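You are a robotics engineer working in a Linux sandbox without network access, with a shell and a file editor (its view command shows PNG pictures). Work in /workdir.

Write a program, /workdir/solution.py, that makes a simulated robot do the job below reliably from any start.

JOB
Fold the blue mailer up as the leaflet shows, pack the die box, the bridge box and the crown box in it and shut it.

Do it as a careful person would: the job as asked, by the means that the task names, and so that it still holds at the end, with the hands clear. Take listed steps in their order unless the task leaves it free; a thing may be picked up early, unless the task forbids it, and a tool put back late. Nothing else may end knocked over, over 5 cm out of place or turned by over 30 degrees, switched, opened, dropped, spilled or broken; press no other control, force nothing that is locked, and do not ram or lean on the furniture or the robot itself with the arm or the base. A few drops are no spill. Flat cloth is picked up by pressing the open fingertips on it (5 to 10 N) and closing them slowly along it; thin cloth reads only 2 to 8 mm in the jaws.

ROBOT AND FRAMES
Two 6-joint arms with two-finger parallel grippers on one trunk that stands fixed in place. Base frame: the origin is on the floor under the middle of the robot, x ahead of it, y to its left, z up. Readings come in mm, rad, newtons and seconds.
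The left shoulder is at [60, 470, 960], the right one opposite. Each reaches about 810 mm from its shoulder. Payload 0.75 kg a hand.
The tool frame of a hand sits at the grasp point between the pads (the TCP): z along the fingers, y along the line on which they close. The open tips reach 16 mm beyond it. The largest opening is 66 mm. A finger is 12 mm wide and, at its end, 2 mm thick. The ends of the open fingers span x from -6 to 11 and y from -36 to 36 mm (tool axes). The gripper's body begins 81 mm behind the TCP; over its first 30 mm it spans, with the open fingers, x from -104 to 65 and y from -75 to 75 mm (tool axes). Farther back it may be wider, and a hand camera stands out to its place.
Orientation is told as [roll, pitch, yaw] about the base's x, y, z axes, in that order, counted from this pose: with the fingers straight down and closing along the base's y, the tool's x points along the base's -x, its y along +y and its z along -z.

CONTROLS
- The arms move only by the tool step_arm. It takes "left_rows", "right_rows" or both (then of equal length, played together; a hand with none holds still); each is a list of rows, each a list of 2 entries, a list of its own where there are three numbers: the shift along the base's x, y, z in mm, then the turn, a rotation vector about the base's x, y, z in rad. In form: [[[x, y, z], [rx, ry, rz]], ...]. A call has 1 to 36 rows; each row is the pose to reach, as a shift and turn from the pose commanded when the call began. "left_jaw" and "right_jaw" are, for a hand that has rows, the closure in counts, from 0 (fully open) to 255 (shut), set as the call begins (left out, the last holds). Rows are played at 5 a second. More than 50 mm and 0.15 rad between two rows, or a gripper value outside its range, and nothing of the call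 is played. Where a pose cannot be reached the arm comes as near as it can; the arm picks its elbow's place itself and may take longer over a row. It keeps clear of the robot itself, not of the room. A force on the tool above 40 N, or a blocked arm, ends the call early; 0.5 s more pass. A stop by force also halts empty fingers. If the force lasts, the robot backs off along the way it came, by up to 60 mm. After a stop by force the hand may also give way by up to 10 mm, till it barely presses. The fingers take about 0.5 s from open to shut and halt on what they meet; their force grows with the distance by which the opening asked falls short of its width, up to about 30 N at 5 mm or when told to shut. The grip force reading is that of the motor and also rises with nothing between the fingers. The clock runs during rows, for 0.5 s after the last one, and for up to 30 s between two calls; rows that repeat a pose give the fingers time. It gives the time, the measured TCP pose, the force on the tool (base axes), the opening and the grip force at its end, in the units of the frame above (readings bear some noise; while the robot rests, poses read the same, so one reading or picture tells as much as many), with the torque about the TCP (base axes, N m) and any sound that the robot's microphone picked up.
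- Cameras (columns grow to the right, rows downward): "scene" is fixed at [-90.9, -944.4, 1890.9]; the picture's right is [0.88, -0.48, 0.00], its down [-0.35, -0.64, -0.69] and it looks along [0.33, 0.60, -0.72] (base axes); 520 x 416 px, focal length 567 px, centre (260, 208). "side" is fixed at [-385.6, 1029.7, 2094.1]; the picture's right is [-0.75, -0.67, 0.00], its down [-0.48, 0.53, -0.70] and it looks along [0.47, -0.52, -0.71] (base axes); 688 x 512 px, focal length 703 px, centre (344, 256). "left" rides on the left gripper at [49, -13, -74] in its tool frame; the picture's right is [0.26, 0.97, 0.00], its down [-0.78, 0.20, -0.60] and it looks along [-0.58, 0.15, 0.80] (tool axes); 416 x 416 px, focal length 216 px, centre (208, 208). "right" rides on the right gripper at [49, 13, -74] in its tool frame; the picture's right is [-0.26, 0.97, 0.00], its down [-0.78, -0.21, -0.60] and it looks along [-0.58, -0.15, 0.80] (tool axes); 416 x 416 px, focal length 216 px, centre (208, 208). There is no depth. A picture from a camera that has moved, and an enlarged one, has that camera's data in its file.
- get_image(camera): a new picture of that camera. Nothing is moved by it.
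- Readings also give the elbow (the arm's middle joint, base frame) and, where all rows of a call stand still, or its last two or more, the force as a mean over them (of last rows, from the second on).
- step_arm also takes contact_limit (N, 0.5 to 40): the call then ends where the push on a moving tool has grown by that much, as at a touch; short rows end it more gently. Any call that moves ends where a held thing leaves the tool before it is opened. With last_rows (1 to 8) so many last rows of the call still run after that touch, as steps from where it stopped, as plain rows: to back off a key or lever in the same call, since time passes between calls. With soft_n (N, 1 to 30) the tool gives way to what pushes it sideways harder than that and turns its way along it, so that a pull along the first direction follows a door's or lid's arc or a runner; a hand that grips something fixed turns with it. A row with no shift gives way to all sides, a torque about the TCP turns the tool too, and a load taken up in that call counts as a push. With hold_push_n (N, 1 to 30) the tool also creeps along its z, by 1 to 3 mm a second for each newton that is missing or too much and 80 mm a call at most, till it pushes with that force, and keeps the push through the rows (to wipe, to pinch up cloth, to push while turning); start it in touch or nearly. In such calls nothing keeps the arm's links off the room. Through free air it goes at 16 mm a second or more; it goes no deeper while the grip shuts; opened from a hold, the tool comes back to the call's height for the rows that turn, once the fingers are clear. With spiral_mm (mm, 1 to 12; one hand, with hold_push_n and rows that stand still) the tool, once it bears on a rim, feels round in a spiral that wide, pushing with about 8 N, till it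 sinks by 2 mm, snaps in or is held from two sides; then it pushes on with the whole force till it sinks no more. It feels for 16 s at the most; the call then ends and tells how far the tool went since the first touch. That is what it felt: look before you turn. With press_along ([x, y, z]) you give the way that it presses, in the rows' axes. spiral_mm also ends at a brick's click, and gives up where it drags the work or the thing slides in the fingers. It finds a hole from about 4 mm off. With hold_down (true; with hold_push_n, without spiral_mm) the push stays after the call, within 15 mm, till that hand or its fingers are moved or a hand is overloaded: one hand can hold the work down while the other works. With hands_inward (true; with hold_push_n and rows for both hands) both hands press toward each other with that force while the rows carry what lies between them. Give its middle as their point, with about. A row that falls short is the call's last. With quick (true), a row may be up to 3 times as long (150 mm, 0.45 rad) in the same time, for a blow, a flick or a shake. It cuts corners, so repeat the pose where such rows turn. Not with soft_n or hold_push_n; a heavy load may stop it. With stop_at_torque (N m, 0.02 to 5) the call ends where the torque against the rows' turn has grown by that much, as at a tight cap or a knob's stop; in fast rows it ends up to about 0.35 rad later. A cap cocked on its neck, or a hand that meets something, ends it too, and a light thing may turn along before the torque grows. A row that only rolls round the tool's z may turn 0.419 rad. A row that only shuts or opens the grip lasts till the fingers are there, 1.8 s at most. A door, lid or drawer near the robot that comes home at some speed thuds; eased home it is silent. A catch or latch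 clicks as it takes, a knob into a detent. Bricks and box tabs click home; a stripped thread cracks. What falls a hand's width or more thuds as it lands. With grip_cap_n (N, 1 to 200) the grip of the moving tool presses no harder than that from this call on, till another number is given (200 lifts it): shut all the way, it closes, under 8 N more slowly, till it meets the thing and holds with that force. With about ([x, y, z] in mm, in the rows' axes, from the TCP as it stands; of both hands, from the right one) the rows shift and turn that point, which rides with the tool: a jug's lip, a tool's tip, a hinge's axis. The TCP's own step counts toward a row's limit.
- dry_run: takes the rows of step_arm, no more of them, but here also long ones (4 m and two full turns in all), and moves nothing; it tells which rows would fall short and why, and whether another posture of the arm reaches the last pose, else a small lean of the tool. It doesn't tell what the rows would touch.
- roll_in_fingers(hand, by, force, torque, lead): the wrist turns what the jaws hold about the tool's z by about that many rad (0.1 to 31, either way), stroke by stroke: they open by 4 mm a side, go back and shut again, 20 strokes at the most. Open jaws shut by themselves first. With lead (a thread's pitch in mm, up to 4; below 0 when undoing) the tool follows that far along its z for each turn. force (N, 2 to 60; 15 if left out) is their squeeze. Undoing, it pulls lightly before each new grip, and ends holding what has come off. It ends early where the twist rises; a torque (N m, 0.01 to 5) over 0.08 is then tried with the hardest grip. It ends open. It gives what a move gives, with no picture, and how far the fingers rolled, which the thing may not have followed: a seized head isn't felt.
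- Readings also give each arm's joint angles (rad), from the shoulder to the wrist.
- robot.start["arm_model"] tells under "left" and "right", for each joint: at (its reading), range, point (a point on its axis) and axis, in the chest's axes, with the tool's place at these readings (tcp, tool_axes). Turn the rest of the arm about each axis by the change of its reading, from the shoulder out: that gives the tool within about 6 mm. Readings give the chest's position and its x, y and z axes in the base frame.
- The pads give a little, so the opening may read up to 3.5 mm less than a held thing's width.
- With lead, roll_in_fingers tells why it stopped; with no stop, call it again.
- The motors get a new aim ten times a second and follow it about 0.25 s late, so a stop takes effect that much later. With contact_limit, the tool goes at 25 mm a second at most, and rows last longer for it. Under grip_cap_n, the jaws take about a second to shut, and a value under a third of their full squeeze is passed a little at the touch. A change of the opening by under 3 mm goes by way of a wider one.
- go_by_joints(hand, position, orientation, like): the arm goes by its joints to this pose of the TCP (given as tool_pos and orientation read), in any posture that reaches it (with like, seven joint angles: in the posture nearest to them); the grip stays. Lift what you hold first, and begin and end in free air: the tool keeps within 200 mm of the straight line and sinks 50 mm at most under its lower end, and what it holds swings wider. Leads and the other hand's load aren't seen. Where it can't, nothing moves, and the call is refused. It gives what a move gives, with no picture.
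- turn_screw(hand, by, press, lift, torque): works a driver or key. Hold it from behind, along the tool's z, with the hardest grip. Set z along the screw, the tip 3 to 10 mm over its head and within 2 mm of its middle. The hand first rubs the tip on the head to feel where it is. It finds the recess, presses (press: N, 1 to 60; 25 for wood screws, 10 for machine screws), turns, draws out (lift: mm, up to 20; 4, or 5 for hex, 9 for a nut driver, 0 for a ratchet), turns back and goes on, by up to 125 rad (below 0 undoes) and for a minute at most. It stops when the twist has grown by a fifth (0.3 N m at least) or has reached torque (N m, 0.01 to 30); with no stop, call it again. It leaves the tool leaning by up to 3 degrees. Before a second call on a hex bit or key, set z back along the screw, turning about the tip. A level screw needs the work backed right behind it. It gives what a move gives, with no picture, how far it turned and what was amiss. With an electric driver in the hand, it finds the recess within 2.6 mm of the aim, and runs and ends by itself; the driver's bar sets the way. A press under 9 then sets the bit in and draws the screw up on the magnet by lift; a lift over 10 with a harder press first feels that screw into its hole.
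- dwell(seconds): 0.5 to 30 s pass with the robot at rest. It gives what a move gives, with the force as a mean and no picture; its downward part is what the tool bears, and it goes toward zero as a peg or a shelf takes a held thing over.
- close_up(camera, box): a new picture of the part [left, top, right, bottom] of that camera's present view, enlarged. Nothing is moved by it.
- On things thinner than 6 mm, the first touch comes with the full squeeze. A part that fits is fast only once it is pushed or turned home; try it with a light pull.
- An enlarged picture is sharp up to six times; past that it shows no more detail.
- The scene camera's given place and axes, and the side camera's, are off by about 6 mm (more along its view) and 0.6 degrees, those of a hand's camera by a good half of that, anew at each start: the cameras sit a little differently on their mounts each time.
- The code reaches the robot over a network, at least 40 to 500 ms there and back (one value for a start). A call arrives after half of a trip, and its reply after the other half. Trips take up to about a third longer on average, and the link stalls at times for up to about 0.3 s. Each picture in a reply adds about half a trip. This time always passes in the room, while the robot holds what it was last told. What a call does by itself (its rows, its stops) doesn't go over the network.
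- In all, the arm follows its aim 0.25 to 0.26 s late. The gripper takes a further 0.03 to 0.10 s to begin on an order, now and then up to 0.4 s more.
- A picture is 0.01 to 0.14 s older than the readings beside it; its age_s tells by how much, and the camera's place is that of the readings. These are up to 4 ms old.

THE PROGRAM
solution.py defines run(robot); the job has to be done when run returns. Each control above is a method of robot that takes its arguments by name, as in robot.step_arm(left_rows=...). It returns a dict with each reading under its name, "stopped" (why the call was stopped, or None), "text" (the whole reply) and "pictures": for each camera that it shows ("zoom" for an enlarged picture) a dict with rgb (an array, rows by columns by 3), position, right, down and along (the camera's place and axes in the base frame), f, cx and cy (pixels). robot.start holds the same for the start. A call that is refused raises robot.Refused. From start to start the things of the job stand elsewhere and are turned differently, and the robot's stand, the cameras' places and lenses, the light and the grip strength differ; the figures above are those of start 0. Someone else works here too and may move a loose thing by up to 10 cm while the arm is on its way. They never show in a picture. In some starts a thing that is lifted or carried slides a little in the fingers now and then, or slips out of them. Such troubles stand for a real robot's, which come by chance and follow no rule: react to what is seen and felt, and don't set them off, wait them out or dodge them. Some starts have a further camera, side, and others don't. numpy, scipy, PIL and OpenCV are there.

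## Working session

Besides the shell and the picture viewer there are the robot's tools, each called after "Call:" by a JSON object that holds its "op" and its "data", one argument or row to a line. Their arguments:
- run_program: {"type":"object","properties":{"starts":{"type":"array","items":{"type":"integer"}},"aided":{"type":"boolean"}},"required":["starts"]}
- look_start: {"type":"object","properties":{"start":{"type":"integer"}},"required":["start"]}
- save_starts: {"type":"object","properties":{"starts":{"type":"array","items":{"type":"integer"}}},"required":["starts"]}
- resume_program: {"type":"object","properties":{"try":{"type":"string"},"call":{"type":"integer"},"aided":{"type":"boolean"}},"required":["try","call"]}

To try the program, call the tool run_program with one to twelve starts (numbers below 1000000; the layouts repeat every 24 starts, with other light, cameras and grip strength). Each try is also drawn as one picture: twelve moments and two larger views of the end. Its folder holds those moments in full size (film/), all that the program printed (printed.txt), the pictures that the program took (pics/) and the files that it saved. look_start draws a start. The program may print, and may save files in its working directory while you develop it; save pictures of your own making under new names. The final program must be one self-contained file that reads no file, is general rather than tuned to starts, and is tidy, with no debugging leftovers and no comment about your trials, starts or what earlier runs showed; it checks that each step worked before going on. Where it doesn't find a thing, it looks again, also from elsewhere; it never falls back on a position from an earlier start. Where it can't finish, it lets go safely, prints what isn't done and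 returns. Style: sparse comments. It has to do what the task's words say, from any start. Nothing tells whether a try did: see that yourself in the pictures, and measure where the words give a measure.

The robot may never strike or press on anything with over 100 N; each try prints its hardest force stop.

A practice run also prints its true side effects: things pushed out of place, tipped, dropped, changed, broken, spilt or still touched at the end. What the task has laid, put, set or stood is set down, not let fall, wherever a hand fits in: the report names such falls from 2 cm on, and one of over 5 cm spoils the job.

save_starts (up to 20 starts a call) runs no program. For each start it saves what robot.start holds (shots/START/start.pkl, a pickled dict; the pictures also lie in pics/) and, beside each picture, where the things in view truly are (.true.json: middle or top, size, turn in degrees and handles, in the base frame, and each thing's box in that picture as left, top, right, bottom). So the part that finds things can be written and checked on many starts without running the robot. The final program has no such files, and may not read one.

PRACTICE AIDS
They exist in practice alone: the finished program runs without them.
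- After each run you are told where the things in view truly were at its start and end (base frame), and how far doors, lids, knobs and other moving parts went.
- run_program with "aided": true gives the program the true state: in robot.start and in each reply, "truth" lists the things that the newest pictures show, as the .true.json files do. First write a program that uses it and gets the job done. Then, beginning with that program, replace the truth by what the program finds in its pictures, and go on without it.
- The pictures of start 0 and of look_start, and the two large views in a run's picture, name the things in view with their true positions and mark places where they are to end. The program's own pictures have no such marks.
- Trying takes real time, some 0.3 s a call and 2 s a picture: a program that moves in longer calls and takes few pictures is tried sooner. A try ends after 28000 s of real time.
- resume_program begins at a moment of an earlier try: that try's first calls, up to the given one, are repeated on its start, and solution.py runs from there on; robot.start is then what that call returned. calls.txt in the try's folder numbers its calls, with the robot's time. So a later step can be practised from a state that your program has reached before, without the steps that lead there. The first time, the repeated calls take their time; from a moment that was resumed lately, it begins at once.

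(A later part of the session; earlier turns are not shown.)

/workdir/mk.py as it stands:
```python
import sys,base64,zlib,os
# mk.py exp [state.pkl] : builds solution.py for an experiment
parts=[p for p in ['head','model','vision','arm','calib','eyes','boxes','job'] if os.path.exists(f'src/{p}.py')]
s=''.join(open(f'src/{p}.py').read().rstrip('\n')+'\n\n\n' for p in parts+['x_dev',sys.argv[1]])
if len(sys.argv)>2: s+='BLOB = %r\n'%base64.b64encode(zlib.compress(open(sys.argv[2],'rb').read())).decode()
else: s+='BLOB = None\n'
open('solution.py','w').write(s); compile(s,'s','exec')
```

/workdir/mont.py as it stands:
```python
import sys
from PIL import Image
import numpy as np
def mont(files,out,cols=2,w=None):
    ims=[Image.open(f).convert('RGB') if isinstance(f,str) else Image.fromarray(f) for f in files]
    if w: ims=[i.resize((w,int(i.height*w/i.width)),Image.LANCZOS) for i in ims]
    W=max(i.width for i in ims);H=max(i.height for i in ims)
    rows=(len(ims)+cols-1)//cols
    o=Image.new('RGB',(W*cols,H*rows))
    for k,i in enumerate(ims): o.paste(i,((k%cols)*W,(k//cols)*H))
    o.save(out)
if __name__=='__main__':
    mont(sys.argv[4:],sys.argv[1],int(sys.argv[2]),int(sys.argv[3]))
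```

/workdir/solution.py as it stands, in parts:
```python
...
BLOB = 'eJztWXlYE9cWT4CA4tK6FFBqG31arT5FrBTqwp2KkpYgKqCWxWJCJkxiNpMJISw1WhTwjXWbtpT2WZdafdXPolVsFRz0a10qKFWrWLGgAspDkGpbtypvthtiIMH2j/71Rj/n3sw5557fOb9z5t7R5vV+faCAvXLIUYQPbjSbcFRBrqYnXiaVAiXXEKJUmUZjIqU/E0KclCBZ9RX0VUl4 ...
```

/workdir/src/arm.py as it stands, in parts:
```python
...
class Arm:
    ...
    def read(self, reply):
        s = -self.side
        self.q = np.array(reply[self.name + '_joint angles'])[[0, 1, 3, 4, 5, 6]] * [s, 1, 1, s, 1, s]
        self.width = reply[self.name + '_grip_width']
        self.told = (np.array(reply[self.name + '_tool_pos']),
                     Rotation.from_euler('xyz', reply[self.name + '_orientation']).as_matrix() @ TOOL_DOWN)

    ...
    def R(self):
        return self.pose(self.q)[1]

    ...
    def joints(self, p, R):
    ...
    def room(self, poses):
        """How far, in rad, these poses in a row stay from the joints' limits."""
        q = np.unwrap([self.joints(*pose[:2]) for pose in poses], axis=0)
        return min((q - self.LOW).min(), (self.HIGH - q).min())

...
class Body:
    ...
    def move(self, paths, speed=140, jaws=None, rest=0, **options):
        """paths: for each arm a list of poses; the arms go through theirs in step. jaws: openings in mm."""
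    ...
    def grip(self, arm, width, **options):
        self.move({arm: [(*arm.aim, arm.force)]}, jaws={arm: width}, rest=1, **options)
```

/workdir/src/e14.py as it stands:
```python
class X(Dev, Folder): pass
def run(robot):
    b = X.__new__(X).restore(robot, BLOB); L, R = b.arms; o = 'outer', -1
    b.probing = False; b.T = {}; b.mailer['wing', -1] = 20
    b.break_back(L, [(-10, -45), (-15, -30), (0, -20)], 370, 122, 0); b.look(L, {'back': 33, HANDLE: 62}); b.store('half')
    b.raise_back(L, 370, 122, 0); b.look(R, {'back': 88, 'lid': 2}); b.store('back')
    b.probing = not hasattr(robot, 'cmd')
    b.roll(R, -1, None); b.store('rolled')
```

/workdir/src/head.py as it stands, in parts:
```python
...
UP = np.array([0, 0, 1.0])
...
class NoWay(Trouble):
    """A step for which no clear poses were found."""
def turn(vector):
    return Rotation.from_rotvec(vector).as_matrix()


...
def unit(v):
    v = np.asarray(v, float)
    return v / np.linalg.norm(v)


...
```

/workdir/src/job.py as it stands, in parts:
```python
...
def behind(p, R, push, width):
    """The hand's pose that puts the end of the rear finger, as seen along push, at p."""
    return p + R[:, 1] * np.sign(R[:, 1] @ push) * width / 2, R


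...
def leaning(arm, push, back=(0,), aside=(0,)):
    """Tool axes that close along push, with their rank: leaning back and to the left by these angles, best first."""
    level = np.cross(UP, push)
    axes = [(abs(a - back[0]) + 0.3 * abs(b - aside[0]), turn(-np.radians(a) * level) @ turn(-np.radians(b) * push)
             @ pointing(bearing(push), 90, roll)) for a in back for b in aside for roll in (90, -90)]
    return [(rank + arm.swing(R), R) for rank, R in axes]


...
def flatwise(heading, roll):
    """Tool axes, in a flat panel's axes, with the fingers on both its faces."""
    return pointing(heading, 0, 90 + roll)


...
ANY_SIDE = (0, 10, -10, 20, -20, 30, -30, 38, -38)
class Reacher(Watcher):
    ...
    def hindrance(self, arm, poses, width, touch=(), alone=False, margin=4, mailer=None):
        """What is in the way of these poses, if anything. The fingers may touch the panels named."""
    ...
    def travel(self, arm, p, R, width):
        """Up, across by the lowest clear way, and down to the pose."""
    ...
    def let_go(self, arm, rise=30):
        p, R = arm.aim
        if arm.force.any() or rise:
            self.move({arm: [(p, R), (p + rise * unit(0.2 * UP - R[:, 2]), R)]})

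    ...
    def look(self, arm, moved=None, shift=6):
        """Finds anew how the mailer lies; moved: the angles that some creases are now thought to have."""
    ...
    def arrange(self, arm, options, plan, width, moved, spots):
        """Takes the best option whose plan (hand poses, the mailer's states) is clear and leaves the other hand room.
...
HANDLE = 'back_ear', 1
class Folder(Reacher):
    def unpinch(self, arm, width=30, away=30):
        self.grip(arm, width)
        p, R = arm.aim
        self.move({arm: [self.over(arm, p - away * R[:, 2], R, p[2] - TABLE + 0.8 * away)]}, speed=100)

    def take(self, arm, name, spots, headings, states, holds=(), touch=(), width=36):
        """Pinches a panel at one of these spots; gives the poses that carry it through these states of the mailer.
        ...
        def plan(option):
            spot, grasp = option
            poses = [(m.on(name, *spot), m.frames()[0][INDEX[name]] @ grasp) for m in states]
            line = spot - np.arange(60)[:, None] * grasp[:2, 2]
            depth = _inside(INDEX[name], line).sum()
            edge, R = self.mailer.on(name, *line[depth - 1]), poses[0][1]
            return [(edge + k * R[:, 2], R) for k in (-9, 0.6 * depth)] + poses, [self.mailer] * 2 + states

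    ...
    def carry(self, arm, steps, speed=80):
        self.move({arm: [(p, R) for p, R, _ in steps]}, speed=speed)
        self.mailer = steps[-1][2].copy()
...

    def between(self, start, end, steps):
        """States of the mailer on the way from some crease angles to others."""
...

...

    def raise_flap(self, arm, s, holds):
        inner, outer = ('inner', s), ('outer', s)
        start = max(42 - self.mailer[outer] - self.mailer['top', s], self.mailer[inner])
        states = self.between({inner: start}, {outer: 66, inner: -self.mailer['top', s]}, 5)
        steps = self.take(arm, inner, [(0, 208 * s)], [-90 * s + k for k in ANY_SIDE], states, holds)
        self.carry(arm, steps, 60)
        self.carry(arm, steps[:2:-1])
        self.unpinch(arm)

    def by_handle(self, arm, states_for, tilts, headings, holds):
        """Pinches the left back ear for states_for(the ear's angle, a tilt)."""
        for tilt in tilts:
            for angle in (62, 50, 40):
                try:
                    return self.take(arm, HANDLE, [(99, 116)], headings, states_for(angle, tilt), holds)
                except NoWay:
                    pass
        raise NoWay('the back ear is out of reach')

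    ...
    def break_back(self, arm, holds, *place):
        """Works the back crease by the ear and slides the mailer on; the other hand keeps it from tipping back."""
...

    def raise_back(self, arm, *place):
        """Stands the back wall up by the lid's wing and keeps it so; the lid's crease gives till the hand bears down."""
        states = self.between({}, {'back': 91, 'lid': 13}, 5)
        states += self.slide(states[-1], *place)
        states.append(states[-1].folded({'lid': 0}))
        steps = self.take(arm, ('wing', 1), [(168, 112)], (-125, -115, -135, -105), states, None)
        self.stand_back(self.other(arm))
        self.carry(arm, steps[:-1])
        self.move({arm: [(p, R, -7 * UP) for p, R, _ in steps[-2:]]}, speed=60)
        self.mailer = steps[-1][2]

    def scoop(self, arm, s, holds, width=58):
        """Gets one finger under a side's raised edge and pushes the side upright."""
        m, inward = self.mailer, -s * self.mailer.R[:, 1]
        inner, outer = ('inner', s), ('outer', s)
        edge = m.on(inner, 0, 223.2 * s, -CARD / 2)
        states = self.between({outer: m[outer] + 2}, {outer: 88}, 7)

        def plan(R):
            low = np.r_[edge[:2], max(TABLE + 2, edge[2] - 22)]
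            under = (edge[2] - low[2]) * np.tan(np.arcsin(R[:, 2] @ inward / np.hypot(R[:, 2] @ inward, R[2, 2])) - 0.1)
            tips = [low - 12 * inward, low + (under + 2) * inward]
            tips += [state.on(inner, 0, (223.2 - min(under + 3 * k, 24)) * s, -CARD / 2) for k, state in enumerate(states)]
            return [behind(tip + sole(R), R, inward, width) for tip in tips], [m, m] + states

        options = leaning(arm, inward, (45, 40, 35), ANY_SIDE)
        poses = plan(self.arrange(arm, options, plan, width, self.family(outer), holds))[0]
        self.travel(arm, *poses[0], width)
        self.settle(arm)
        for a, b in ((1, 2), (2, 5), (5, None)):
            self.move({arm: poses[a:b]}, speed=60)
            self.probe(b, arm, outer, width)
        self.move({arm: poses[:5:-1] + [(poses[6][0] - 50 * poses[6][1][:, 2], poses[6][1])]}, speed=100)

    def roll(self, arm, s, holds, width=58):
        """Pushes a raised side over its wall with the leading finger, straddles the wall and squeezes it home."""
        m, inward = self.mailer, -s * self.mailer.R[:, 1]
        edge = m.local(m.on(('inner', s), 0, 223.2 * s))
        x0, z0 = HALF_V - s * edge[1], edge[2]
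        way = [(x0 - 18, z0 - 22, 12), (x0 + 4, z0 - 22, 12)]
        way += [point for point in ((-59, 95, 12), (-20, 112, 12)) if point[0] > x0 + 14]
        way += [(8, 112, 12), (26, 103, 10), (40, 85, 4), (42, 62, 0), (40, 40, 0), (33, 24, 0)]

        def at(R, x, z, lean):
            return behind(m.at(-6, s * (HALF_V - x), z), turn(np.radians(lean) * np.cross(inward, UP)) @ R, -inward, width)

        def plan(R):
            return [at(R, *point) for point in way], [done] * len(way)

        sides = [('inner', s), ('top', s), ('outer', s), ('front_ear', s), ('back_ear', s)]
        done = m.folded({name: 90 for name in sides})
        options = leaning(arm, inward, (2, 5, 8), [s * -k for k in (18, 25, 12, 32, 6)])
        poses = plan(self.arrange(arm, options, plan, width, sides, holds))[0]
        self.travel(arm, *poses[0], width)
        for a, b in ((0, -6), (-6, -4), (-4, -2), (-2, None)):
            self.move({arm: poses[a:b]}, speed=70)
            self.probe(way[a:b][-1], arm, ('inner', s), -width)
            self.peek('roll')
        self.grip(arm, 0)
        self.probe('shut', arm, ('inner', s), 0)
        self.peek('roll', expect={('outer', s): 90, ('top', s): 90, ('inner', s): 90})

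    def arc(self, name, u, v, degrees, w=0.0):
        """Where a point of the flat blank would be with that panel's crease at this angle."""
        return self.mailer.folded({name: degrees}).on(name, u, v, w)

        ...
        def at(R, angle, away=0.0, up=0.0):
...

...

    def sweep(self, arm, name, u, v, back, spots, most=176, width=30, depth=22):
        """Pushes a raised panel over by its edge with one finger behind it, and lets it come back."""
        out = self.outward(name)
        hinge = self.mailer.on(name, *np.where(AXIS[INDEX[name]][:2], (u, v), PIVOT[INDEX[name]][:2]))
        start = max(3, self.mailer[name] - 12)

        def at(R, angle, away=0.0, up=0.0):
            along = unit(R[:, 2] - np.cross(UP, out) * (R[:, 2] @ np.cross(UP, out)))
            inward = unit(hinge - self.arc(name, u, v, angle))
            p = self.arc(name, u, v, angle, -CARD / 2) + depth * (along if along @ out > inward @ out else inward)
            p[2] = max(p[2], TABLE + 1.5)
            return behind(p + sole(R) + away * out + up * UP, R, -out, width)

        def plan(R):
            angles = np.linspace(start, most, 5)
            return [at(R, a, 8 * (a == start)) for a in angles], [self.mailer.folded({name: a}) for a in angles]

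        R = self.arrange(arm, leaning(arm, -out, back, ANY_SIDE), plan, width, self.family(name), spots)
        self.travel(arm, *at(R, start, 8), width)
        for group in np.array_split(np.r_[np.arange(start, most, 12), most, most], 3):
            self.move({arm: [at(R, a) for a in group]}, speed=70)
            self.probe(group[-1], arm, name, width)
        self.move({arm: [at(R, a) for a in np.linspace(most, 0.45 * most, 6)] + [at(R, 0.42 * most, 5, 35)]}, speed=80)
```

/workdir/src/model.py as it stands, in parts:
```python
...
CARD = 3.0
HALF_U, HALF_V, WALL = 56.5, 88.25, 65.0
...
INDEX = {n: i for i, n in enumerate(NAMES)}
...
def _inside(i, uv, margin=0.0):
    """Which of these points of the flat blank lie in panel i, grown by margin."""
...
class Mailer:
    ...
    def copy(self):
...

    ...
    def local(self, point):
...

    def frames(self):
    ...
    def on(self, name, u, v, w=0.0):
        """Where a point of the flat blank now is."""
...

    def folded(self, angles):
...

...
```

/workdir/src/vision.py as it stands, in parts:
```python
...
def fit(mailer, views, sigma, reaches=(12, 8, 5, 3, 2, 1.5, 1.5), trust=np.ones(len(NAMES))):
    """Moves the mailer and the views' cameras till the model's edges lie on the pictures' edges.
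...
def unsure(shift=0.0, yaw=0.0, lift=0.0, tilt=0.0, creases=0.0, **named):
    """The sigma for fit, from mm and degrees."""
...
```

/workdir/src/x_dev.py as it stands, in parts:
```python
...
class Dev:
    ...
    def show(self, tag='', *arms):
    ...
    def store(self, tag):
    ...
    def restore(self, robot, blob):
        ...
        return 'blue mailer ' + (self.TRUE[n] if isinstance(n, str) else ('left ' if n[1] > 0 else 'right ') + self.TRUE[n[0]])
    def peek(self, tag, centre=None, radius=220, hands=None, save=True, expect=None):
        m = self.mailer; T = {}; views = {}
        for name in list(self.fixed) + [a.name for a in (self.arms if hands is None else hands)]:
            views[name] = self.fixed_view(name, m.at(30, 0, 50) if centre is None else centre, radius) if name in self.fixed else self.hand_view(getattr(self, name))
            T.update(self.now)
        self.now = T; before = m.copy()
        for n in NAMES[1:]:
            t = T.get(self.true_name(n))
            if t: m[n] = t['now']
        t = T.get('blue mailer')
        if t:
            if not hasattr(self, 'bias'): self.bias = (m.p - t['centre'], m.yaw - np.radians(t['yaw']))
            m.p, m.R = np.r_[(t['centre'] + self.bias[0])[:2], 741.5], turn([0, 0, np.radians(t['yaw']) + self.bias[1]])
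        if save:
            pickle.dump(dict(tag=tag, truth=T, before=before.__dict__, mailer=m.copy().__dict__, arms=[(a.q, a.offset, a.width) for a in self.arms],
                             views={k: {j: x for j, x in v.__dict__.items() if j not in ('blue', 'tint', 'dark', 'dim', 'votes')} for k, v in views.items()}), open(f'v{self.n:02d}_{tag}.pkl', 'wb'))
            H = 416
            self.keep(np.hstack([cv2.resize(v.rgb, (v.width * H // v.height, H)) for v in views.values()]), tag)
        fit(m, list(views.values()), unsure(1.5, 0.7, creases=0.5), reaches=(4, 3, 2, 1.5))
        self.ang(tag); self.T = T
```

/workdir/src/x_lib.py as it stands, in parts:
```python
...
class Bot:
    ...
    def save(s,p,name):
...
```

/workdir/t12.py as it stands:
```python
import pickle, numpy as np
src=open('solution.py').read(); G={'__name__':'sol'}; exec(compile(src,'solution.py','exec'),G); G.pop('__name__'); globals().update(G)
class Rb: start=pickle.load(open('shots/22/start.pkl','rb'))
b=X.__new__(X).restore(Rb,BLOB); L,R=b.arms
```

```bash
cd /workdir && python mk.py e14 runs/051_start22/state_half.pkl && cat > t14.py <<'E'
exec(open('t12.py').read())
m0=b.mailer.copy()
for yaw in (-10,0,10):
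  m=m0.copy(); m.R=turn([0,0,np.radians(yaw)]); b.mailer=m
  states=b.between({}, {'back': 91, 'lid': 13}, 5); states.append(states[-1].folded({'lid':0}))
  for name,spot in ((('wing',1),(175,112)),(('wing',1),(195,105)),('tuck',(255,52))):
    for h in range(-90,-181,-15):
      for roll in (0,180):
        g=flatwise(h,roll); poses=[(s.on(name,*spot), s.frames()[0][INDEX[name]]@g) for s in states]
        why=[b.hindrance(L,[p],6,[name],alone=True,mailer=s) for p,s in zip(poses,states)]
        q=np.unwrap([L.joints(*p) for p in poses],axis=0)
        if L.room(poses)>-.15: print(yaw,name,spot,h,roll,round(L.room(poses),2),[w for w in why if w],q[0].round(1),q[-1].round(1))
E
python t14.py
```

```text
-10 ('wing', 1) (175, 112) -90 0 -0.04 ['the joints', 'the table', 'the table', 'the table'] [-0.1  1.2  1.1 -1.5  1.6 -1.8] [-0.1  0.9  1.7 -1.5  1.6 -0.4]
-10 ('wing', 1) (175, 112) -90 180 -0.05 ['the joints', 'the joints'] [-0.1  1.3  1.  -1.5  1.6  1.4] [-0.1  0.8  1.7 -1.5  1.6  2.7]
-10 ('wing', 1) (195, 105) -90 0 -0.07 ['the joints', 'the table'] [-0.1  1.3  0.9 -1.5  1.6 -1.8] [-0.1  0.8  1.7 -1.5  1.6 -0.5]
-10 ('wing', 1) (195, 105) -90 180 -0.08 ['the joints'] [-0.1  1.3  0.9 -1.5  1.6  1.3] [-0.1  0.8  1.8 -1.5  1.6  2.7]
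0 ('wing', 1) (175, 112) -90 0 0.1 ['the table', 'the table', 'the table', 'the table'] [-0.   1.1  1.4 -1.6  1.6 -1.5] [-0.   0.8  2.  -1.6  1.6 -0.3]
0 ('wing', 1) (175, 112) -105 0 0.06 ['the table'] [-0.   1.1  1.2 -1.4  1.6 -1.7] [-0.1  0.6  2.  -1.5  1.3 -0.4]
0 ('wing', 1) (175, 112) -105 180 -0.08 ['the table', 'the joints'] [-0.   1.1  1.1 -1.4  1.6  1.4] [-0.1  0.6  2.  -1.5  1.3  2.7]
0 ('wing', 1) (175, 112) -120 0 -0.04 ['the joints'] [-0.1  1.2  0.8 -1.2  1.8 -1.9] [-0.1  0.5  2.  -1.3  1.1 -0.6]
0 ('wing', 1) (175, 112) -120 180 -0.05 ['the joints'] [-0.1  1.3  0.8 -1.2  1.8  1.2] [-0.1  0.4  2.  -1.3  1.1  2.5]
0 ('wing', 1) (195, 105) -90 0 0.09 ['the table', 'the table'] [-0.   1.1  1.3 -1.6  1.6 -1.6] [-0.1  0.7  2.  -1.6  1.6 -0.3]
0 ('wing', 1) (195, 105) -90 180 -0.15 ['the table', 'the joints'] [-0.   1.1  1.3 -1.6  1.5  1.5] [-0.1  0.7  2.  -1.6  1.6  2.8]
0 ('wing', 1) (195, 105) -105 0 0.03 ['the table'] [-0.1  1.2  1.1 -1.4  1.6 -1.8] [-0.1  0.5  2.  -1.5  1.3 -0.5]
0 ('wing', 1) (195, 105) -105 180 -0.03 ['the table', 'the joints'] [-0.1  1.2  1.  -1.4  1.6  1.3] [-0.1  0.5  2.  -1.5  1.3  2.7]
0 ('wing', 1) (195, 105) -120 0 -0.11 ['the joints'] [-0.1  1.3  0.7 -1.2  1.8 -2.1] [-0.1  0.4  2.  -1.3  1.1 -0.7]
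0 ('wing', 1) (195, 105) -120 180 -0.14 ['the joints'] [-0.1  1.3  0.6 -1.2  1.8  1. ] [-0.2  0.4  2.  -1.3  1.1  2.4]
0 tuck (255, 52) -90 0 0.01 [] [-0.1  1.2  1.  -1.7  1.5 -1.9] [-0.2  0.5  2.  -1.8  1.5 -0.5]
0 tuck (255, 52) -90 180 -0.0 ['the joints', "body ('wing', 1)", "body ('wing', 1)", "body ('wing', 1)", "body ('wing', 1)", 'the joints', "body ('wing', 1)"] [-0.1  1.2  1.  -1.7  1.5  1.2] [-0.2  0.5  2.  -1.8  1.5  2.6]
10 ('wing', 1) (175, 112) -90 0 0.2 ['the table', 'the table', 'the table', 'the table'] [ 0.   1.   1.7 -1.7  1.5 -1.3] [-0.   0.7  2.2 -1.8  1.5 -0.1]
10 ('wing', 1) (175, 112) -105 0 0.2 ['the table'] [ 0.   1.   1.5 -1.5  1.5 -1.6] [-0.1  0.5  2.2 -1.7  1.2 -0.3]
10 ('wing', 1) (175, 112) -120 0 0.16 [] [-0.   1.   1.3 -1.2  1.6 -1.8] [-0.1  0.4  2.2 -1.5  1.  -0.5]
10 ('wing', 1) (175, 112) -120 180 -0.03 ['the joints'] [-0.   1.   1.3 -1.2  1.6  1.4] [-0.1  0.3  2.2 -1.5  1.   2.6]
10 ('wing', 1) (175, 112) -135 0 0.08 [] [-0.1  1.1  1.  -1.   1.8 -1.9] [-0.2  0.2  2.2 -1.2  0.8 -0.9]
10 ('wing', 1) (175, 112) -135 180 0.06 [] [-0.1  1.1  1.  -1.   1.8  1.2] [-0.2  0.2  2.2 -1.2  0.8  2.2]
10 ('wing', 1) (175, 112) -150 0 -0.1 ['the joints'] [-0.1  1.3  0.6 -0.9  2.  -2.1] [-0.3  0.2  2.1 -0.7  0.7 -1.4]
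10 ('wing', 1) (175, 112) -150 180 -0.14 ['the joints'] [-0.1  1.3  0.5 -0.9  2.   1. ] [-0.4  0.2  2.1 -0.7  0.7  1.7]
10 ('wing', 1) (195, 105) -90 0 0.2 ['the table', 'the table'] [ 0.   1.   1.6 -1.7  1.5 -1.4] [-0.1  0.6  2.2 -1.8  1.5 -0.1]
10 ('wing', 1) (195, 105) -105 0 0.19 ['the table'] [ 0.   1.   1.4 -1.5  1.5 -1.6] [-0.1  0.5  2.2 -1.7  1.2 -0.3]
10 ('wing', 1) (195, 105) -120 0 0.14 [] [-0.   1.1  1.2 -1.2  1.6 -1.8] [-0.2  0.3  2.2 -1.5  1.  -0.6]
10 ('wing', 1) (195, 105) -120 180 0.05 [] [-0.   1.1  1.2 -1.2  1.6  1.3] [-0.2  0.3  2.2 -1.5  1.   2.5]
10 ('wing', 1) (195, 105) -135 0 0.02 [] [-0.1  1.2  0.8 -1.   1.8 -2. ] [-0.2  0.2  2.2 -1.2  0.8 -1. ]
10 ('wing', 1) (195, 105) -135 180 0.0 [] [-0.1  1.2  0.8 -1.   1.8  1.1] [-0.3  0.2  2.1 -1.1  0.8  2.1]
10 tuck (255, 52) -90 0 0.17 [] [-0.1  1.   1.4 -1.8  1.4 -1.7] [-0.2  0.5  2.2 -1.9  1.4 -0.3]
10 tuck (255, 52) -90 180 -0.13 ["body ('wing', 1)", "body ('wing', 1)", "body ('wing', 1)", "body ('wing', 1)", "body ('wing', 1)", 'the joints', "body ('wing', 1)"] [-0.1  1.   1.3 -1.8  1.4  1.5] [-0.2  0.4  2.2 -1.9  1.4  2.8]
10 tuck (255, 52) -105 0 0.1 [] [-0.1  1.1  1.1 -1.5  1.5 -1.9] [-0.2  0.3  2.2 -1.7  1.1 -0.6]
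10 tuck (255, 52) -105 180 0.06 [] [-0.1  1.1  1.  -1.5  1.5  1.2] [-0.2  0.3  2.2 -1.7  1.1  2.5]
10 tuck (255, 52) -120 0 -0.07 ['the joints'] [-0.1  1.3  0.6 -1.3  1.7 -2.2] [-0.3  0.2  2.1 -1.4  0.9 -0.9]
10 tuck (255, 52) -120 180 -0.11 ['the joints'] [-0.1  1.3  0.5 -1.3  1.7  0.9] [-0.3  0.2  2.1 -1.4  0.9  2.2]
```

```bash
cd /workdir && sed -i "s/('wing', 1), \[(168, 112)\], (-125, -115, -135, -105)/('wing', 1), [(175, 112), (195, 105)], (-120, -130, -110, -100)/" src/job.py && sed -i 's/370, 122, 0)/370, 120, 0.17)/g; s/.back.: 33/"back": 30/' src/e14.py && python mk.py e14 runs/049_start22/state_scooped.pkl && python mock.py
```

```text
       Counter({'the joints': 8})
       Counter({'the joints': 6, 'the table': 2})
   MOCK call 223 left body near front
  look t 32
     left z[-0.43, -0.87, -0.26]>[0.01, -0.87, -0.5] x[ 0.7 -0.5  0.4] other at[-10.  -45.    2.4] z[0.06, 0.16, -0.98] gap 76
  look t 62
     right z[0.31, 0.23, -0.92]>[0.31, 0.03, -0.95] x[ 1.  -0.1  0.3] other at[ 54.3 112.  118.5] z[0.01, -0.87, -0.5] gap 102
  peek roll t 71
  peek roll t 73
  peek roll t 74
  peek roll t 76
  peek roll t 77
```

Call:
{"op": "resume_program", "data": {
  "try": "049_start22",
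  "call": 222,
  "aided": true
}}

```text
start 22: the program ran to its end; ended at 561 s after 56 calls; force stops 0; side effects: case mailer left dust is still touched; case mailer right side is still touched; case mailer right inner is still touched; picture: runs/052_start22/film.png
truly, at the start (base frame, mm): blue mailer middle [374.0, 163.0, 741.0], turned -80.0 degrees; die box middle [587.0, -188.0, 755.0], turned -87.0 degrees; blue mailer inside top [378.0, 164.0, 743.0], turned -80.0 degrees; bridge box middle [502.0, -183.0, 754.0], turned -94.0 degrees; crown box middle [422.0, -178.0, 754.0], turned -100.0 degrees; blue mailer front wall middle [286.0, 148.0, 741.0], turned to 0.0 degrees (shut 90.0, open 0.0); blue mailer right front ear middle [306.0, 40.0, 741.0], turned to -0.0 degrees (shut 90.0, open 0.0); blue mailer right outer wall middle [395.0, 44.0, 741.0], turned to -0.0 degrees (shut 90.0, open 0.0); blue mailer right wall top middle [401.0, 9.0, 741.0], turned to 0.0 degrees (shut 90.0, open 0.0); blue mailer back wall middle [461.0, 179.0, 741.0], turned to 0.0 degrees (shut 90.0, open 0.0); blue mailer left front ear middle [268.0, 256.0, 741.0], turned to -0.0 degrees (shut 90.0, open 0.0); blue mailer right back ear middle [479.0, 70.0, 741.0], turned to 0.0 degrees (shut 90.0, open 0.0); blue mailer left outer wall middle [353.0, 282.0, 741.0], turned to -0.0 degrees (shut 90.0, open 0.0); blue mailer right inner wall middle [407.0, -26.0, 741.0], turned to 0.0 degrees (shut 90.0, open 0.0); blue mailer left wall top middle [346.0, 318.0, 741.0], turned to 0.0 degrees (shut 90.0, open 0.0); blue mailer left back ear middle [441.0, 287.0, 741.0], turned to 0.0 degrees (shut 90.0, open 0.0)
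truly, at the end (base frame, mm): blue mailer middle [360.0, 126.0, 741.0], turned -80.0 degrees; die box middle [587.0, -188.0, 755.0], turned -87.0 degrees; blue mailer inside top [364.0, 127.0, 743.0], turned -80.0 degrees; bridge box middle [502.0, -183.0, 754.0], turned -94.0 degrees; crown box middle [422.0, -178.0, 754.0], turned -100.0 degrees; blue mailer right wall top middle [374.0, 52.0, 809.0], turned to 16.5 degrees (shut 90.0, open 0.0); blue mailer left lid wing middle [410.0, 238.0, 860.0], turned to -0.1 degrees (shut 90.0, open 0.0); blue mailer right inner wall middle [368.0, 82.0, 798.0], turned to 89.1 degrees (shut 90.0, open 0.0); blue mailer right outer wall middle [375.0, 45.0, 774.0], turned to 99.5 degrees (shut 90.0, open 0.0); blue mailer right lid wing middle [420.0, 55.0, 858.0], turned to 80.8 degrees (shut 90.0, open 0.0); blue mailer right back ear middle [420.0, 71.0, 775.0], turned to 141.7 degrees (shut 90.0, open 0.0); blue mailer right front ear middle [325.0, 44.0, 780.0], turned to 113.1 degrees (shut 90.0, open 0.0); blue mailer left back ear middle [384.0, 228.0, 777.0], turned to 64.8 degrees (shut 90.0, open 0.0); blue mailer back wall middle [423.0, 138.0, 773.0], turned to 75.8 degrees (shut 90.0, open 0.0); blue mailer lid middle [428.0, 139.0, 859.0], turned to 17.5 degrees (shut 90.0, open 0.0); blue mailer front wall middle [291.0, 114.0, 770.0], turned to 64.0 degrees (shut 90.0, open 0.0)
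truly, parts that move: blue mailer front wall turns from 90 (shut) to 0 (open) degrees: 0 at the start, 0 to 67.3 on the way, 64 at the end; blue mailer right front ear turns from 90 (shut) to 0 (open) degrees: -0 at the start, -0 to 115.1 on the way, 113.1 at the end; blue mailer right outer wall turns from 90 (shut) to 0 (open) degrees: -0 at the start, -0 to 99.5 on the way, 99.5 at the end; blue mailer right wall top turns from 90 (shut) to 0 (open) degrees: 0 at the start, 0 to 64.8 on the way, 16.5 at the end; blue mailer back wall turns from 90 (shut) to 0 (open) degrees: 0 at the start, 0 to 91.8 on the way, 75.8 at the end; blue mailer left front ear turns from 90 (shut) to 0 (open) degrees: -0 at the start, -0 to 78.3 on the way, 78.3 at the end; blue mailer right back ear turns from 90 (shut) to 0 (open) degrees: 0 at the start, 0 to 150.1 on the way, 141.7 at the end; blue mailer left outer wall turns from 90 (shut) to 0 (open) degrees: -0 at the start, -0 to 4.1 on the way, 4.1 at the end
       Counter({'the joints': 8})
       Counter({'the joints': 6, 'the table': 2})
  saw z20 #239 t487 [373.3 118.8] 10.1 e[ 0.3 -2.2  0.5] 0.1 0.89 fr=67 ba=30 lfe=78 lbe=65 rfe=82 rbe=87 rw=22? ro=37
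== state half after call 239, t 487
     left z[-0.56, -0.77, -0.32]>[0.0, -0.77, -0.64] x[-0.7  0.6 -0.4] other at[-13.3 -43.2   2.4] z[0.06, 0.16, -0.98] gap 75
  saw z21 #251 t518 [372.9 120.7] 10.2 e[ 1.9 -1.3 -3.5] 0.2 0.50 ba=89? ro=42?
== state back after call 251, t 518
     right z[0.31, 0.23, -0.92]>[0.31, 0.03, -0.95] x[ 1.  -0.1  0.3] other at[ 52.6 111.3 118.5] z[0.0, -0.77, -0.64] gap 103
   roll [369.0, 129.0, 748.0] -80.0 4 lbe=65 low=4 lid=12 rbe=88 rfe=82 riw=13 rlw=43 row=63 rwt=12
   roll [368.0, 130.0, 747.0] -81.0 4 lbe=65 llw=1 low=4 lid=13 rbe=101 rfe=95 riw=4 rlw=118 row=92 rwt=6
   roll [364.0, 134.0, 741.0] -82.0 0 bw=79 fw=65 lbe=65 llw=2 lid=14 rbe=132 rfe=111 riw=13 rlw=81 row=96 rwt=65
   roll [364.0, 134.0, 741.0] -82.0 0 bw=79 fw=66 lbe=65 llw=2 lid=14 rbe=150 rfe=115 riw=40 rlw=81 row=98 rwt=57
   roll [360.0, 126.0, 741.0] -80.0 0 bw=76 fw=64 lbe=65 lid=18 rbe=142 rfe=113 riw=89 rlw=81 row=100 rwt=17
== state rolled after call 278, t 558
```

```bash
cd /workdir && cat runs/052_start22/printed.txt | tail -14; ls runs/052_start22/z*; python mont.py o.png 1 1900 runs/052_start22/z21* runs/052_start22/z22* runs/052_start22/z23* runs/052_start22/z24* 
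```

```text
       Counter({'the joints': 8})
       Counter({'the joints': 6, 'the table': 2})
  saw z20 #239 t487 [373.3 118.8] 10.1 e[ 0.3 -2.2  0.5] 0.1 0.89 fr=67 ba=30 lfe=78 lbe=65 rfe=82 rbe=87 rw=22? ro=37
== state half after call 239, t 487
     left z[-0.56, -0.77, -0.32]>[0.0, -0.77, -0.64] x[-0.7  0.6 -0.4] other at[-13.3 -43.2   2.4] z[0.06, 0.16, -0.98] gap 75
  saw z21 #251 t518 [372.9 120.7] 10.2 e[ 1.9 -1.3 -3.5] 0.2 0.50 ba=89? ro=42?
== state back after call 251, t 518
     right z[0.31, 0.23, -0.92]>[0.31, 0.03, -0.95] x[ 1.  -0.1  0.3] other at[ 52.6 111.3 118.5] z[0.0, -0.77, -0.64] gap 103
   roll [369.0, 129.0, 748.0] -80.0 4 lbe=65 low=4 lid=12 rbe=88 rfe=82 riw=13 rlw=43 row=63 rwt=12
   roll [368.0, 130.0, 747.0] -81.0 4 lbe=65 llw=1 low=4 lid=13 rbe=101 rfe=95 riw=4 rlw=118 row=92 rwt=6
   roll [364.0, 134.0, 741.0] -82.0 0 bw=79 fw=65 lbe=65 llw=2 lid=14 rbe=132 rfe=111 riw=13 rlw=81 row=96 rwt=65
   roll [364.0, 134.0, 741.0] -82.0 0 bw=79 fw=66 lbe=65 llw=2 lid=14 rbe=150 rfe=115 riw=40 rlw=81 row=98 rwt=57
   roll [360.0, 126.0, 741.0] -80.0 0 bw=76 fw=64 lbe=65 lid=18 rbe=142 rfe=113 riw=89 rlw=81 row=100 rwt=17
== state rolled after call 278, t 558
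runs/052_start22/z20_look.png
runs/052_start22/z21_look.png
runs/052_start22/z22_roll.png
runs/052_start22/z23_roll.png
runs/052_start22/z24_roll.png
runs/052_start22/z25_roll.png
runs/052_start22/z26_roll.png
```

View /workdir/o.png

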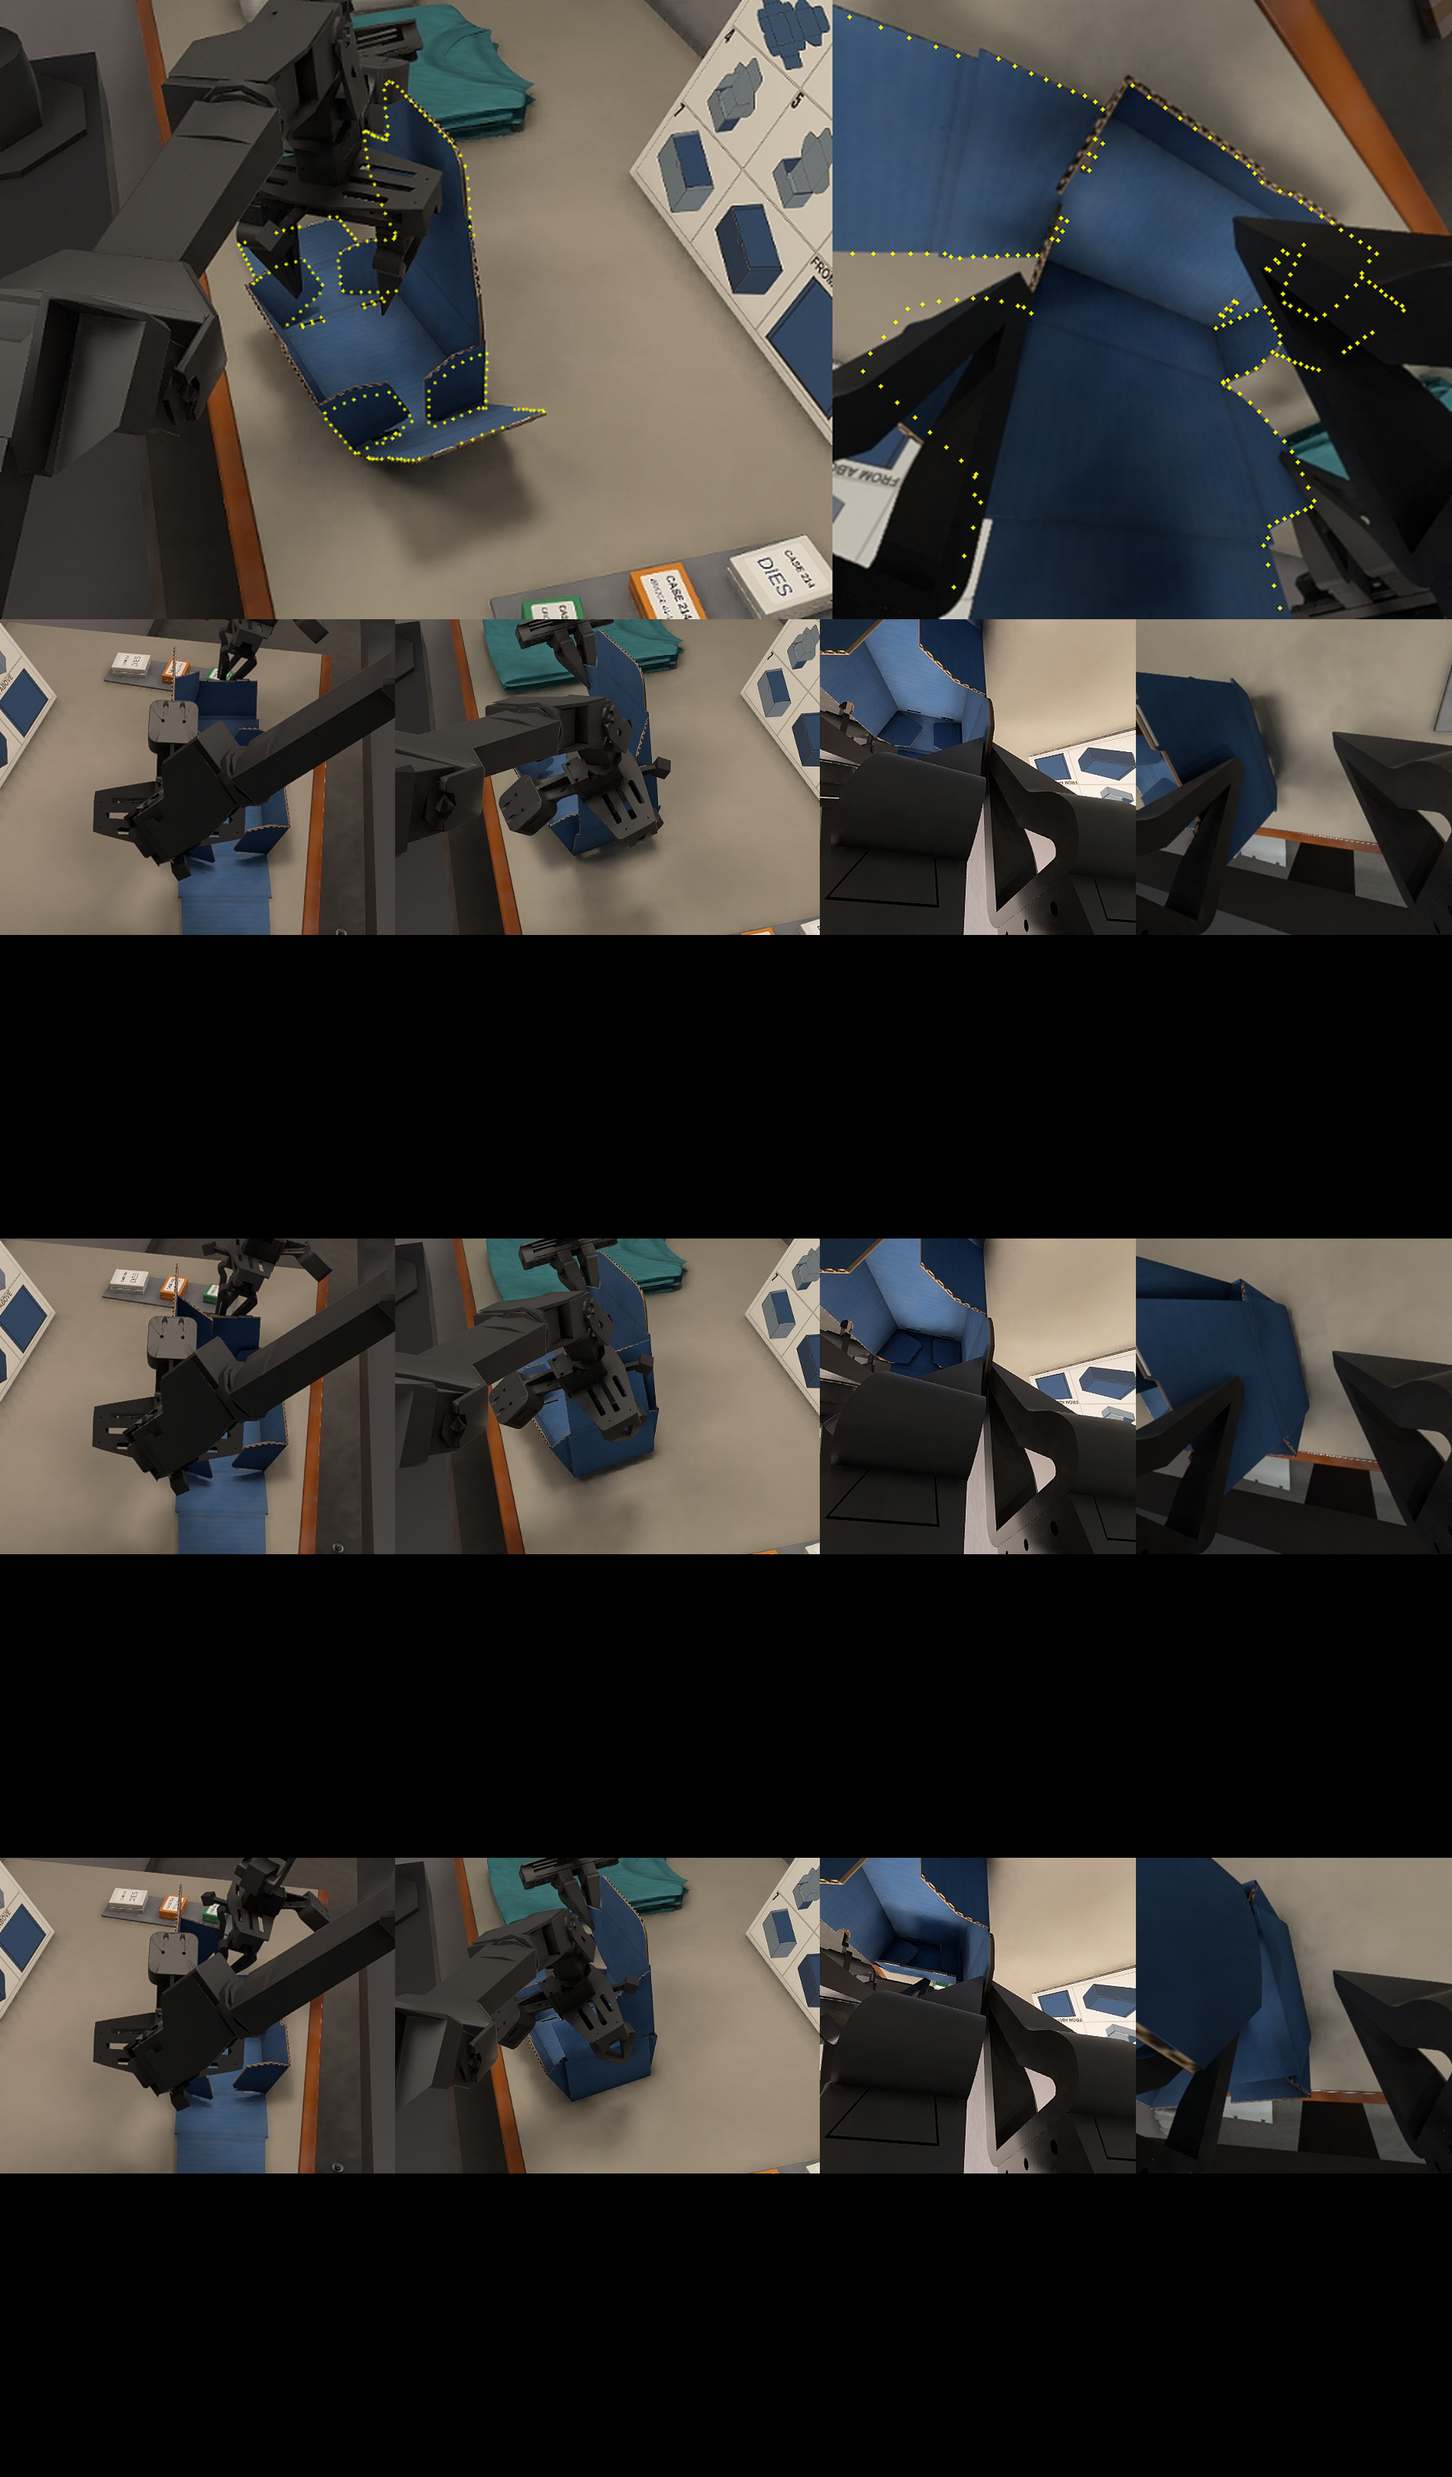

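```bash
cd /workdir
python - <<'E'
s=open('src/job.py').read()
s=s.replace("depth = _inside(INDEX[name], line).sum()","depth = np.any([_inside(INDEX[n], line, 0.1) for n in (name, *touch)], 0).sum()").replace("np.arange(60)[:, None] * grasp","np.arange(80)[:, None] * grasp")
a=s.index("    def raise_flap("); e=s.index("    def by_handle(")
s=s[:a]+'''    def hook(self, arm, s, holds):
        """Pinches a raised side by its inner wall and bends that over, so that it stays a hook."""
        inner, top, outer = ('inner', s), ('top', s), ('outer', s)
        for total in range(130, 70, -10):
            states = self.between({}, {outer: 8, top: 0.7 * total, inner: 0.3 * total}, 6)
            states.append(self.mailer.folded({outer: 20, top: 0.4 * total, inner: 0.15 * total}))
            try:
                steps = self.take(arm, inner, [(0, 205 * s)], [-90 * s + k for k in ANY_SIDE], states, holds, [top])
            except NoWay:
                continue
            self.carry(arm, steps[:-1], 60)
            self.carry(arm, steps[-1:], 60)
            return self.unpinch(arm)
        raise NoWay('the side wall is out of reach')

'''+s[e:]
a=s.index("    def raise_back("); e=s.index("    def scoop(")
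s=s[:a]+'''    def raise_back(self, arm):
        """Pinches the lid and holds the back wall nearly up; gives the step that stands it upright."""
        states = self.between({}, {'back': 70, 'lid': 7}, 4) + [self.mailer.folded({'back': 92, 'lid': 7})]
        steps = self.take(arm, 'lid', [(180, 72), (195, 72)], (-120, -130, -110, -100), states, None, [('wing', 1)])
        self.carry(arm, steps[:-1])
        self.move({arm: [(*arm.aim, -3 * UP)]})
        return steps[-1]

'''+s[e:]
a=s.index("    def roll("); e=s.index("    def arc(")
s=s[:a]+'''    def roll(self, arm, s, holds, width=58):
        """Pushes a hooked side over the ears with the leading finger, till the hand straddles the wall."""
        m, inward = self.mailer, -s * self.mailer.R[:, 1]
        inner, top, outer = ('inner', s), ('top', s), ('outer', s)
        bent = m[top] + m[inner]
        way = [(m[outer] + t * (86 - m[outer]), bent + t * (88 - bent)) for t in (0, 0, 0.2, 0.4, 0.6, 0.8, 1)]
        way += [(87, total) for total in (100, 115, 130)]
        states = [m.folded({outer: a, top: m[top] + (total - bent) / 2, inner: m[inner] + (total - bent) / 2}) for a, total in way]

        def plan(R):
            poses = []
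            for k, state in enumerate(states):
                lean = turn(np.radians(np.interp(k, (3, 7), (12, 0))) * np.cross(inward, UP)) @ R
                tip, edge = (state.on(inner, -6, v * s, -CARD / 2) for v in (203, 223))
                face = unit(lean[:, 2] - 0.43 * inward)
                tip = min(tip, edge + 20 * face, key=lambda p: p @ inward)
                poses.append(behind(tip - (2 + 12 * (k == 0)) * inward, lean, -inward, width))
            poses.append((m.at(-6, s * (HALF_V - 3.5), 27), R))
            return poses, states + states[-1:]

        options = leaning(arm, inward, (2, 5, 8), [s * -k for k in (12, 18, 6, 25, 0, 32)])
        poses = plan(self.arrange(arm, options, plan, width, [inner, top, outer, ('front_ear', s), ('back_ear', s)], holds))[0]
        print(np.array([m.local(p + R[:, 1] * np.sign(R[:, 1] @ inward) * width / 2)[1:] * [-s, 1] + [HALF_V, 0] for p, R in poses]).round().tolist())
        self.travel(arm, *poses[0], width)
        for a, b in ((1, 5), (5, 7), (7, 9), (9, None)):
            self.move({arm: poses[a:b]}, speed=60)
            self.peek(f'roll{way[a:b][-1]}', hands=[arm], keep=True)
        self.grip(arm, 17)
        self.peek('loose', hands=[arm], keep=True)

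'''+s[e:]
s=s.replace("most=176, width=30, depth=22):","most=176, width=30, depth=22, stays=False):")
s=s.replace('''        self.move({arm: [at(R, a) for a in np.linspace(most, 0.45''','''        if stays:
            return self.move({arm: [at(R, most, 6), at(R, most, 6, 45)]}, speed=60)
        self.move({arm: [at(R, a) for a in np.linspace(most, 0.45''')
open('src/job.py','w').write(s)
s=open('src/x_dev.py').read()
s=s.replace("hands=None, save=True, expect=None):\n        m = self.mailer;","hands=None, save=True, expect=None, keep=False):\n        m = self.mailer.copy() if keep else self.mailer;")
s=s.replace("        fit(m, list(views.values()), unsure(1.5","        if not keep: fit(m, list(views.values()), unsure(1.5")
open('src/x_dev.py','w').write(s)
E
cat > src/e15.py <<'E'
class X(Dev, Folder): pass
def run(robot):
    b = X.__new__(X).restore(robot, BLOB); L, R = b.arms; o, t, i = [(k, -1) for k in ('outer', 'top', 'inner')]
    b.probing = not hasattr(robot, 'cmd'); b.T = {}; b.mailer['wing', -1] = 20
    b.hook(R, -1, None); b.look(R, {o: 20, t: 38, i: 17}); b.store('hooked'); b.probing = False
    b.break_back(L, [(-10, -45), (-15, -30), (0, -20)], 370, 120, 0.17); b.look(L, {"back": 30, HANDLE: 62}); b.store('half')
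    up = b.raise_back(L); b.look(R, {'back': 70, 'lid': 7}); b.store('back')
    b.roll(R, -1, None); b.store('rolled')
    b.move({L: [(*up[:2], -3 * UP)]}, speed=50); b.peek('up', hands=[R], keep=True)
    b.grip(R, 0, grip_cap_n=6); b.mailer = up[2].folded({o: 90, t: 90, i: 90}); b.let_go(L, 0); b.unpinch(L); b.show('sq', R); b.peek('free', keep=True); b.store('squeezed')
E
python mk.py e15 runs/049_start22/state_scooped.pkl && python mock.py
```

```text
       Counter({'the joints': 18})
       Counter({'the joints': 18})
       Counter({'the joints': 18})
       Counter({'the joints': 18})
       Counter({'the joints': 18})
     right z[0.0, 0.75, -0.66]>[0.0, 0.44, -0.9] x[-1.  0. -0.] other at[11.  10.   2.8] z[0.24, -0.1, -0.97] gap 39
  look t 18
       Counter({'the joints': 8})
       Counter({'the joints': 6, 'the table': 2})
   MOCK call 233 left body near front
  look t 47
     left z[-0.43, -0.87, -0.25]>[0.08, -0.87, -0.49] x[-0.7  0.5 -0.4] other at[-10.  -45.    2.4] z[0.06, 0.16, -0.98] gap 39
  look t 64
     right z[0.21, 0.24, -0.95]>[0.21, 0.03, -0.98] x[-1.   0.1 -0.2] other at[ 91.9  72.  118.1] z[-0.11, -0.87, -0.49] gap 106
[[-100.0, 69.0], [-88.0, 69.0], [-58.0, 86.0], [-30.0, 94.0], [-4.0, 94.0], [21.0, 88.0], [41.0, 75.0], [43.0, 65.0], [41.0, 53.0], [36.0, 42.0], [32.0, 28.0]]
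  peek roll(np.float64(59.6), np.float64(74.8)) t 72
  peek roll(np.float64(86.0), np.float64(88.0)) t 73
  peek roll(87, 115) t 75
  peek roll(87, 130) t 76
  peek loose t 77
  peek up t 79
sq #266 t84 r at[ -6.  -84.7  27. ] e[0. 0. 0.] F[0. 0. 0.] w1.8
  peek free t 84
```

```bash
cd /workdir && sed -i "s/self.peek(f'roll{way\[a:b\]\[-1\]}'/self.peek(f'roll{b}'/" src/job.py && sed -i 's/t: 38, i: 17/t: 30, i: 13/' src/e15.py && python mk.py e15 runs/049_start22/state_scooped.pkl && cat > mont.py <<'E'
import sys
from PIL import Image
out,cols,width,files=sys.argv[1],int(sys.argv[2]),int(sys.argv[3]),sys.argv[4:]
ims=[Image.open(f).convert('RGB') for f in files]; ims=[i.resize((width,i.height*width//i.width)) for i in ims]
rows=[ims[k:k+cols] for k in range(0,len(ims),cols)]; H=[max(i.height for i in r) for r in rows]
M=Image.new('RGB',(cols*width,sum(H)))
for j,r in enumerate(rows):
    for k,i in enumerate(r): M.paste(i,(k*width,sum(H[:j])))
M.save(out)
E
```

```text
(no output)
```

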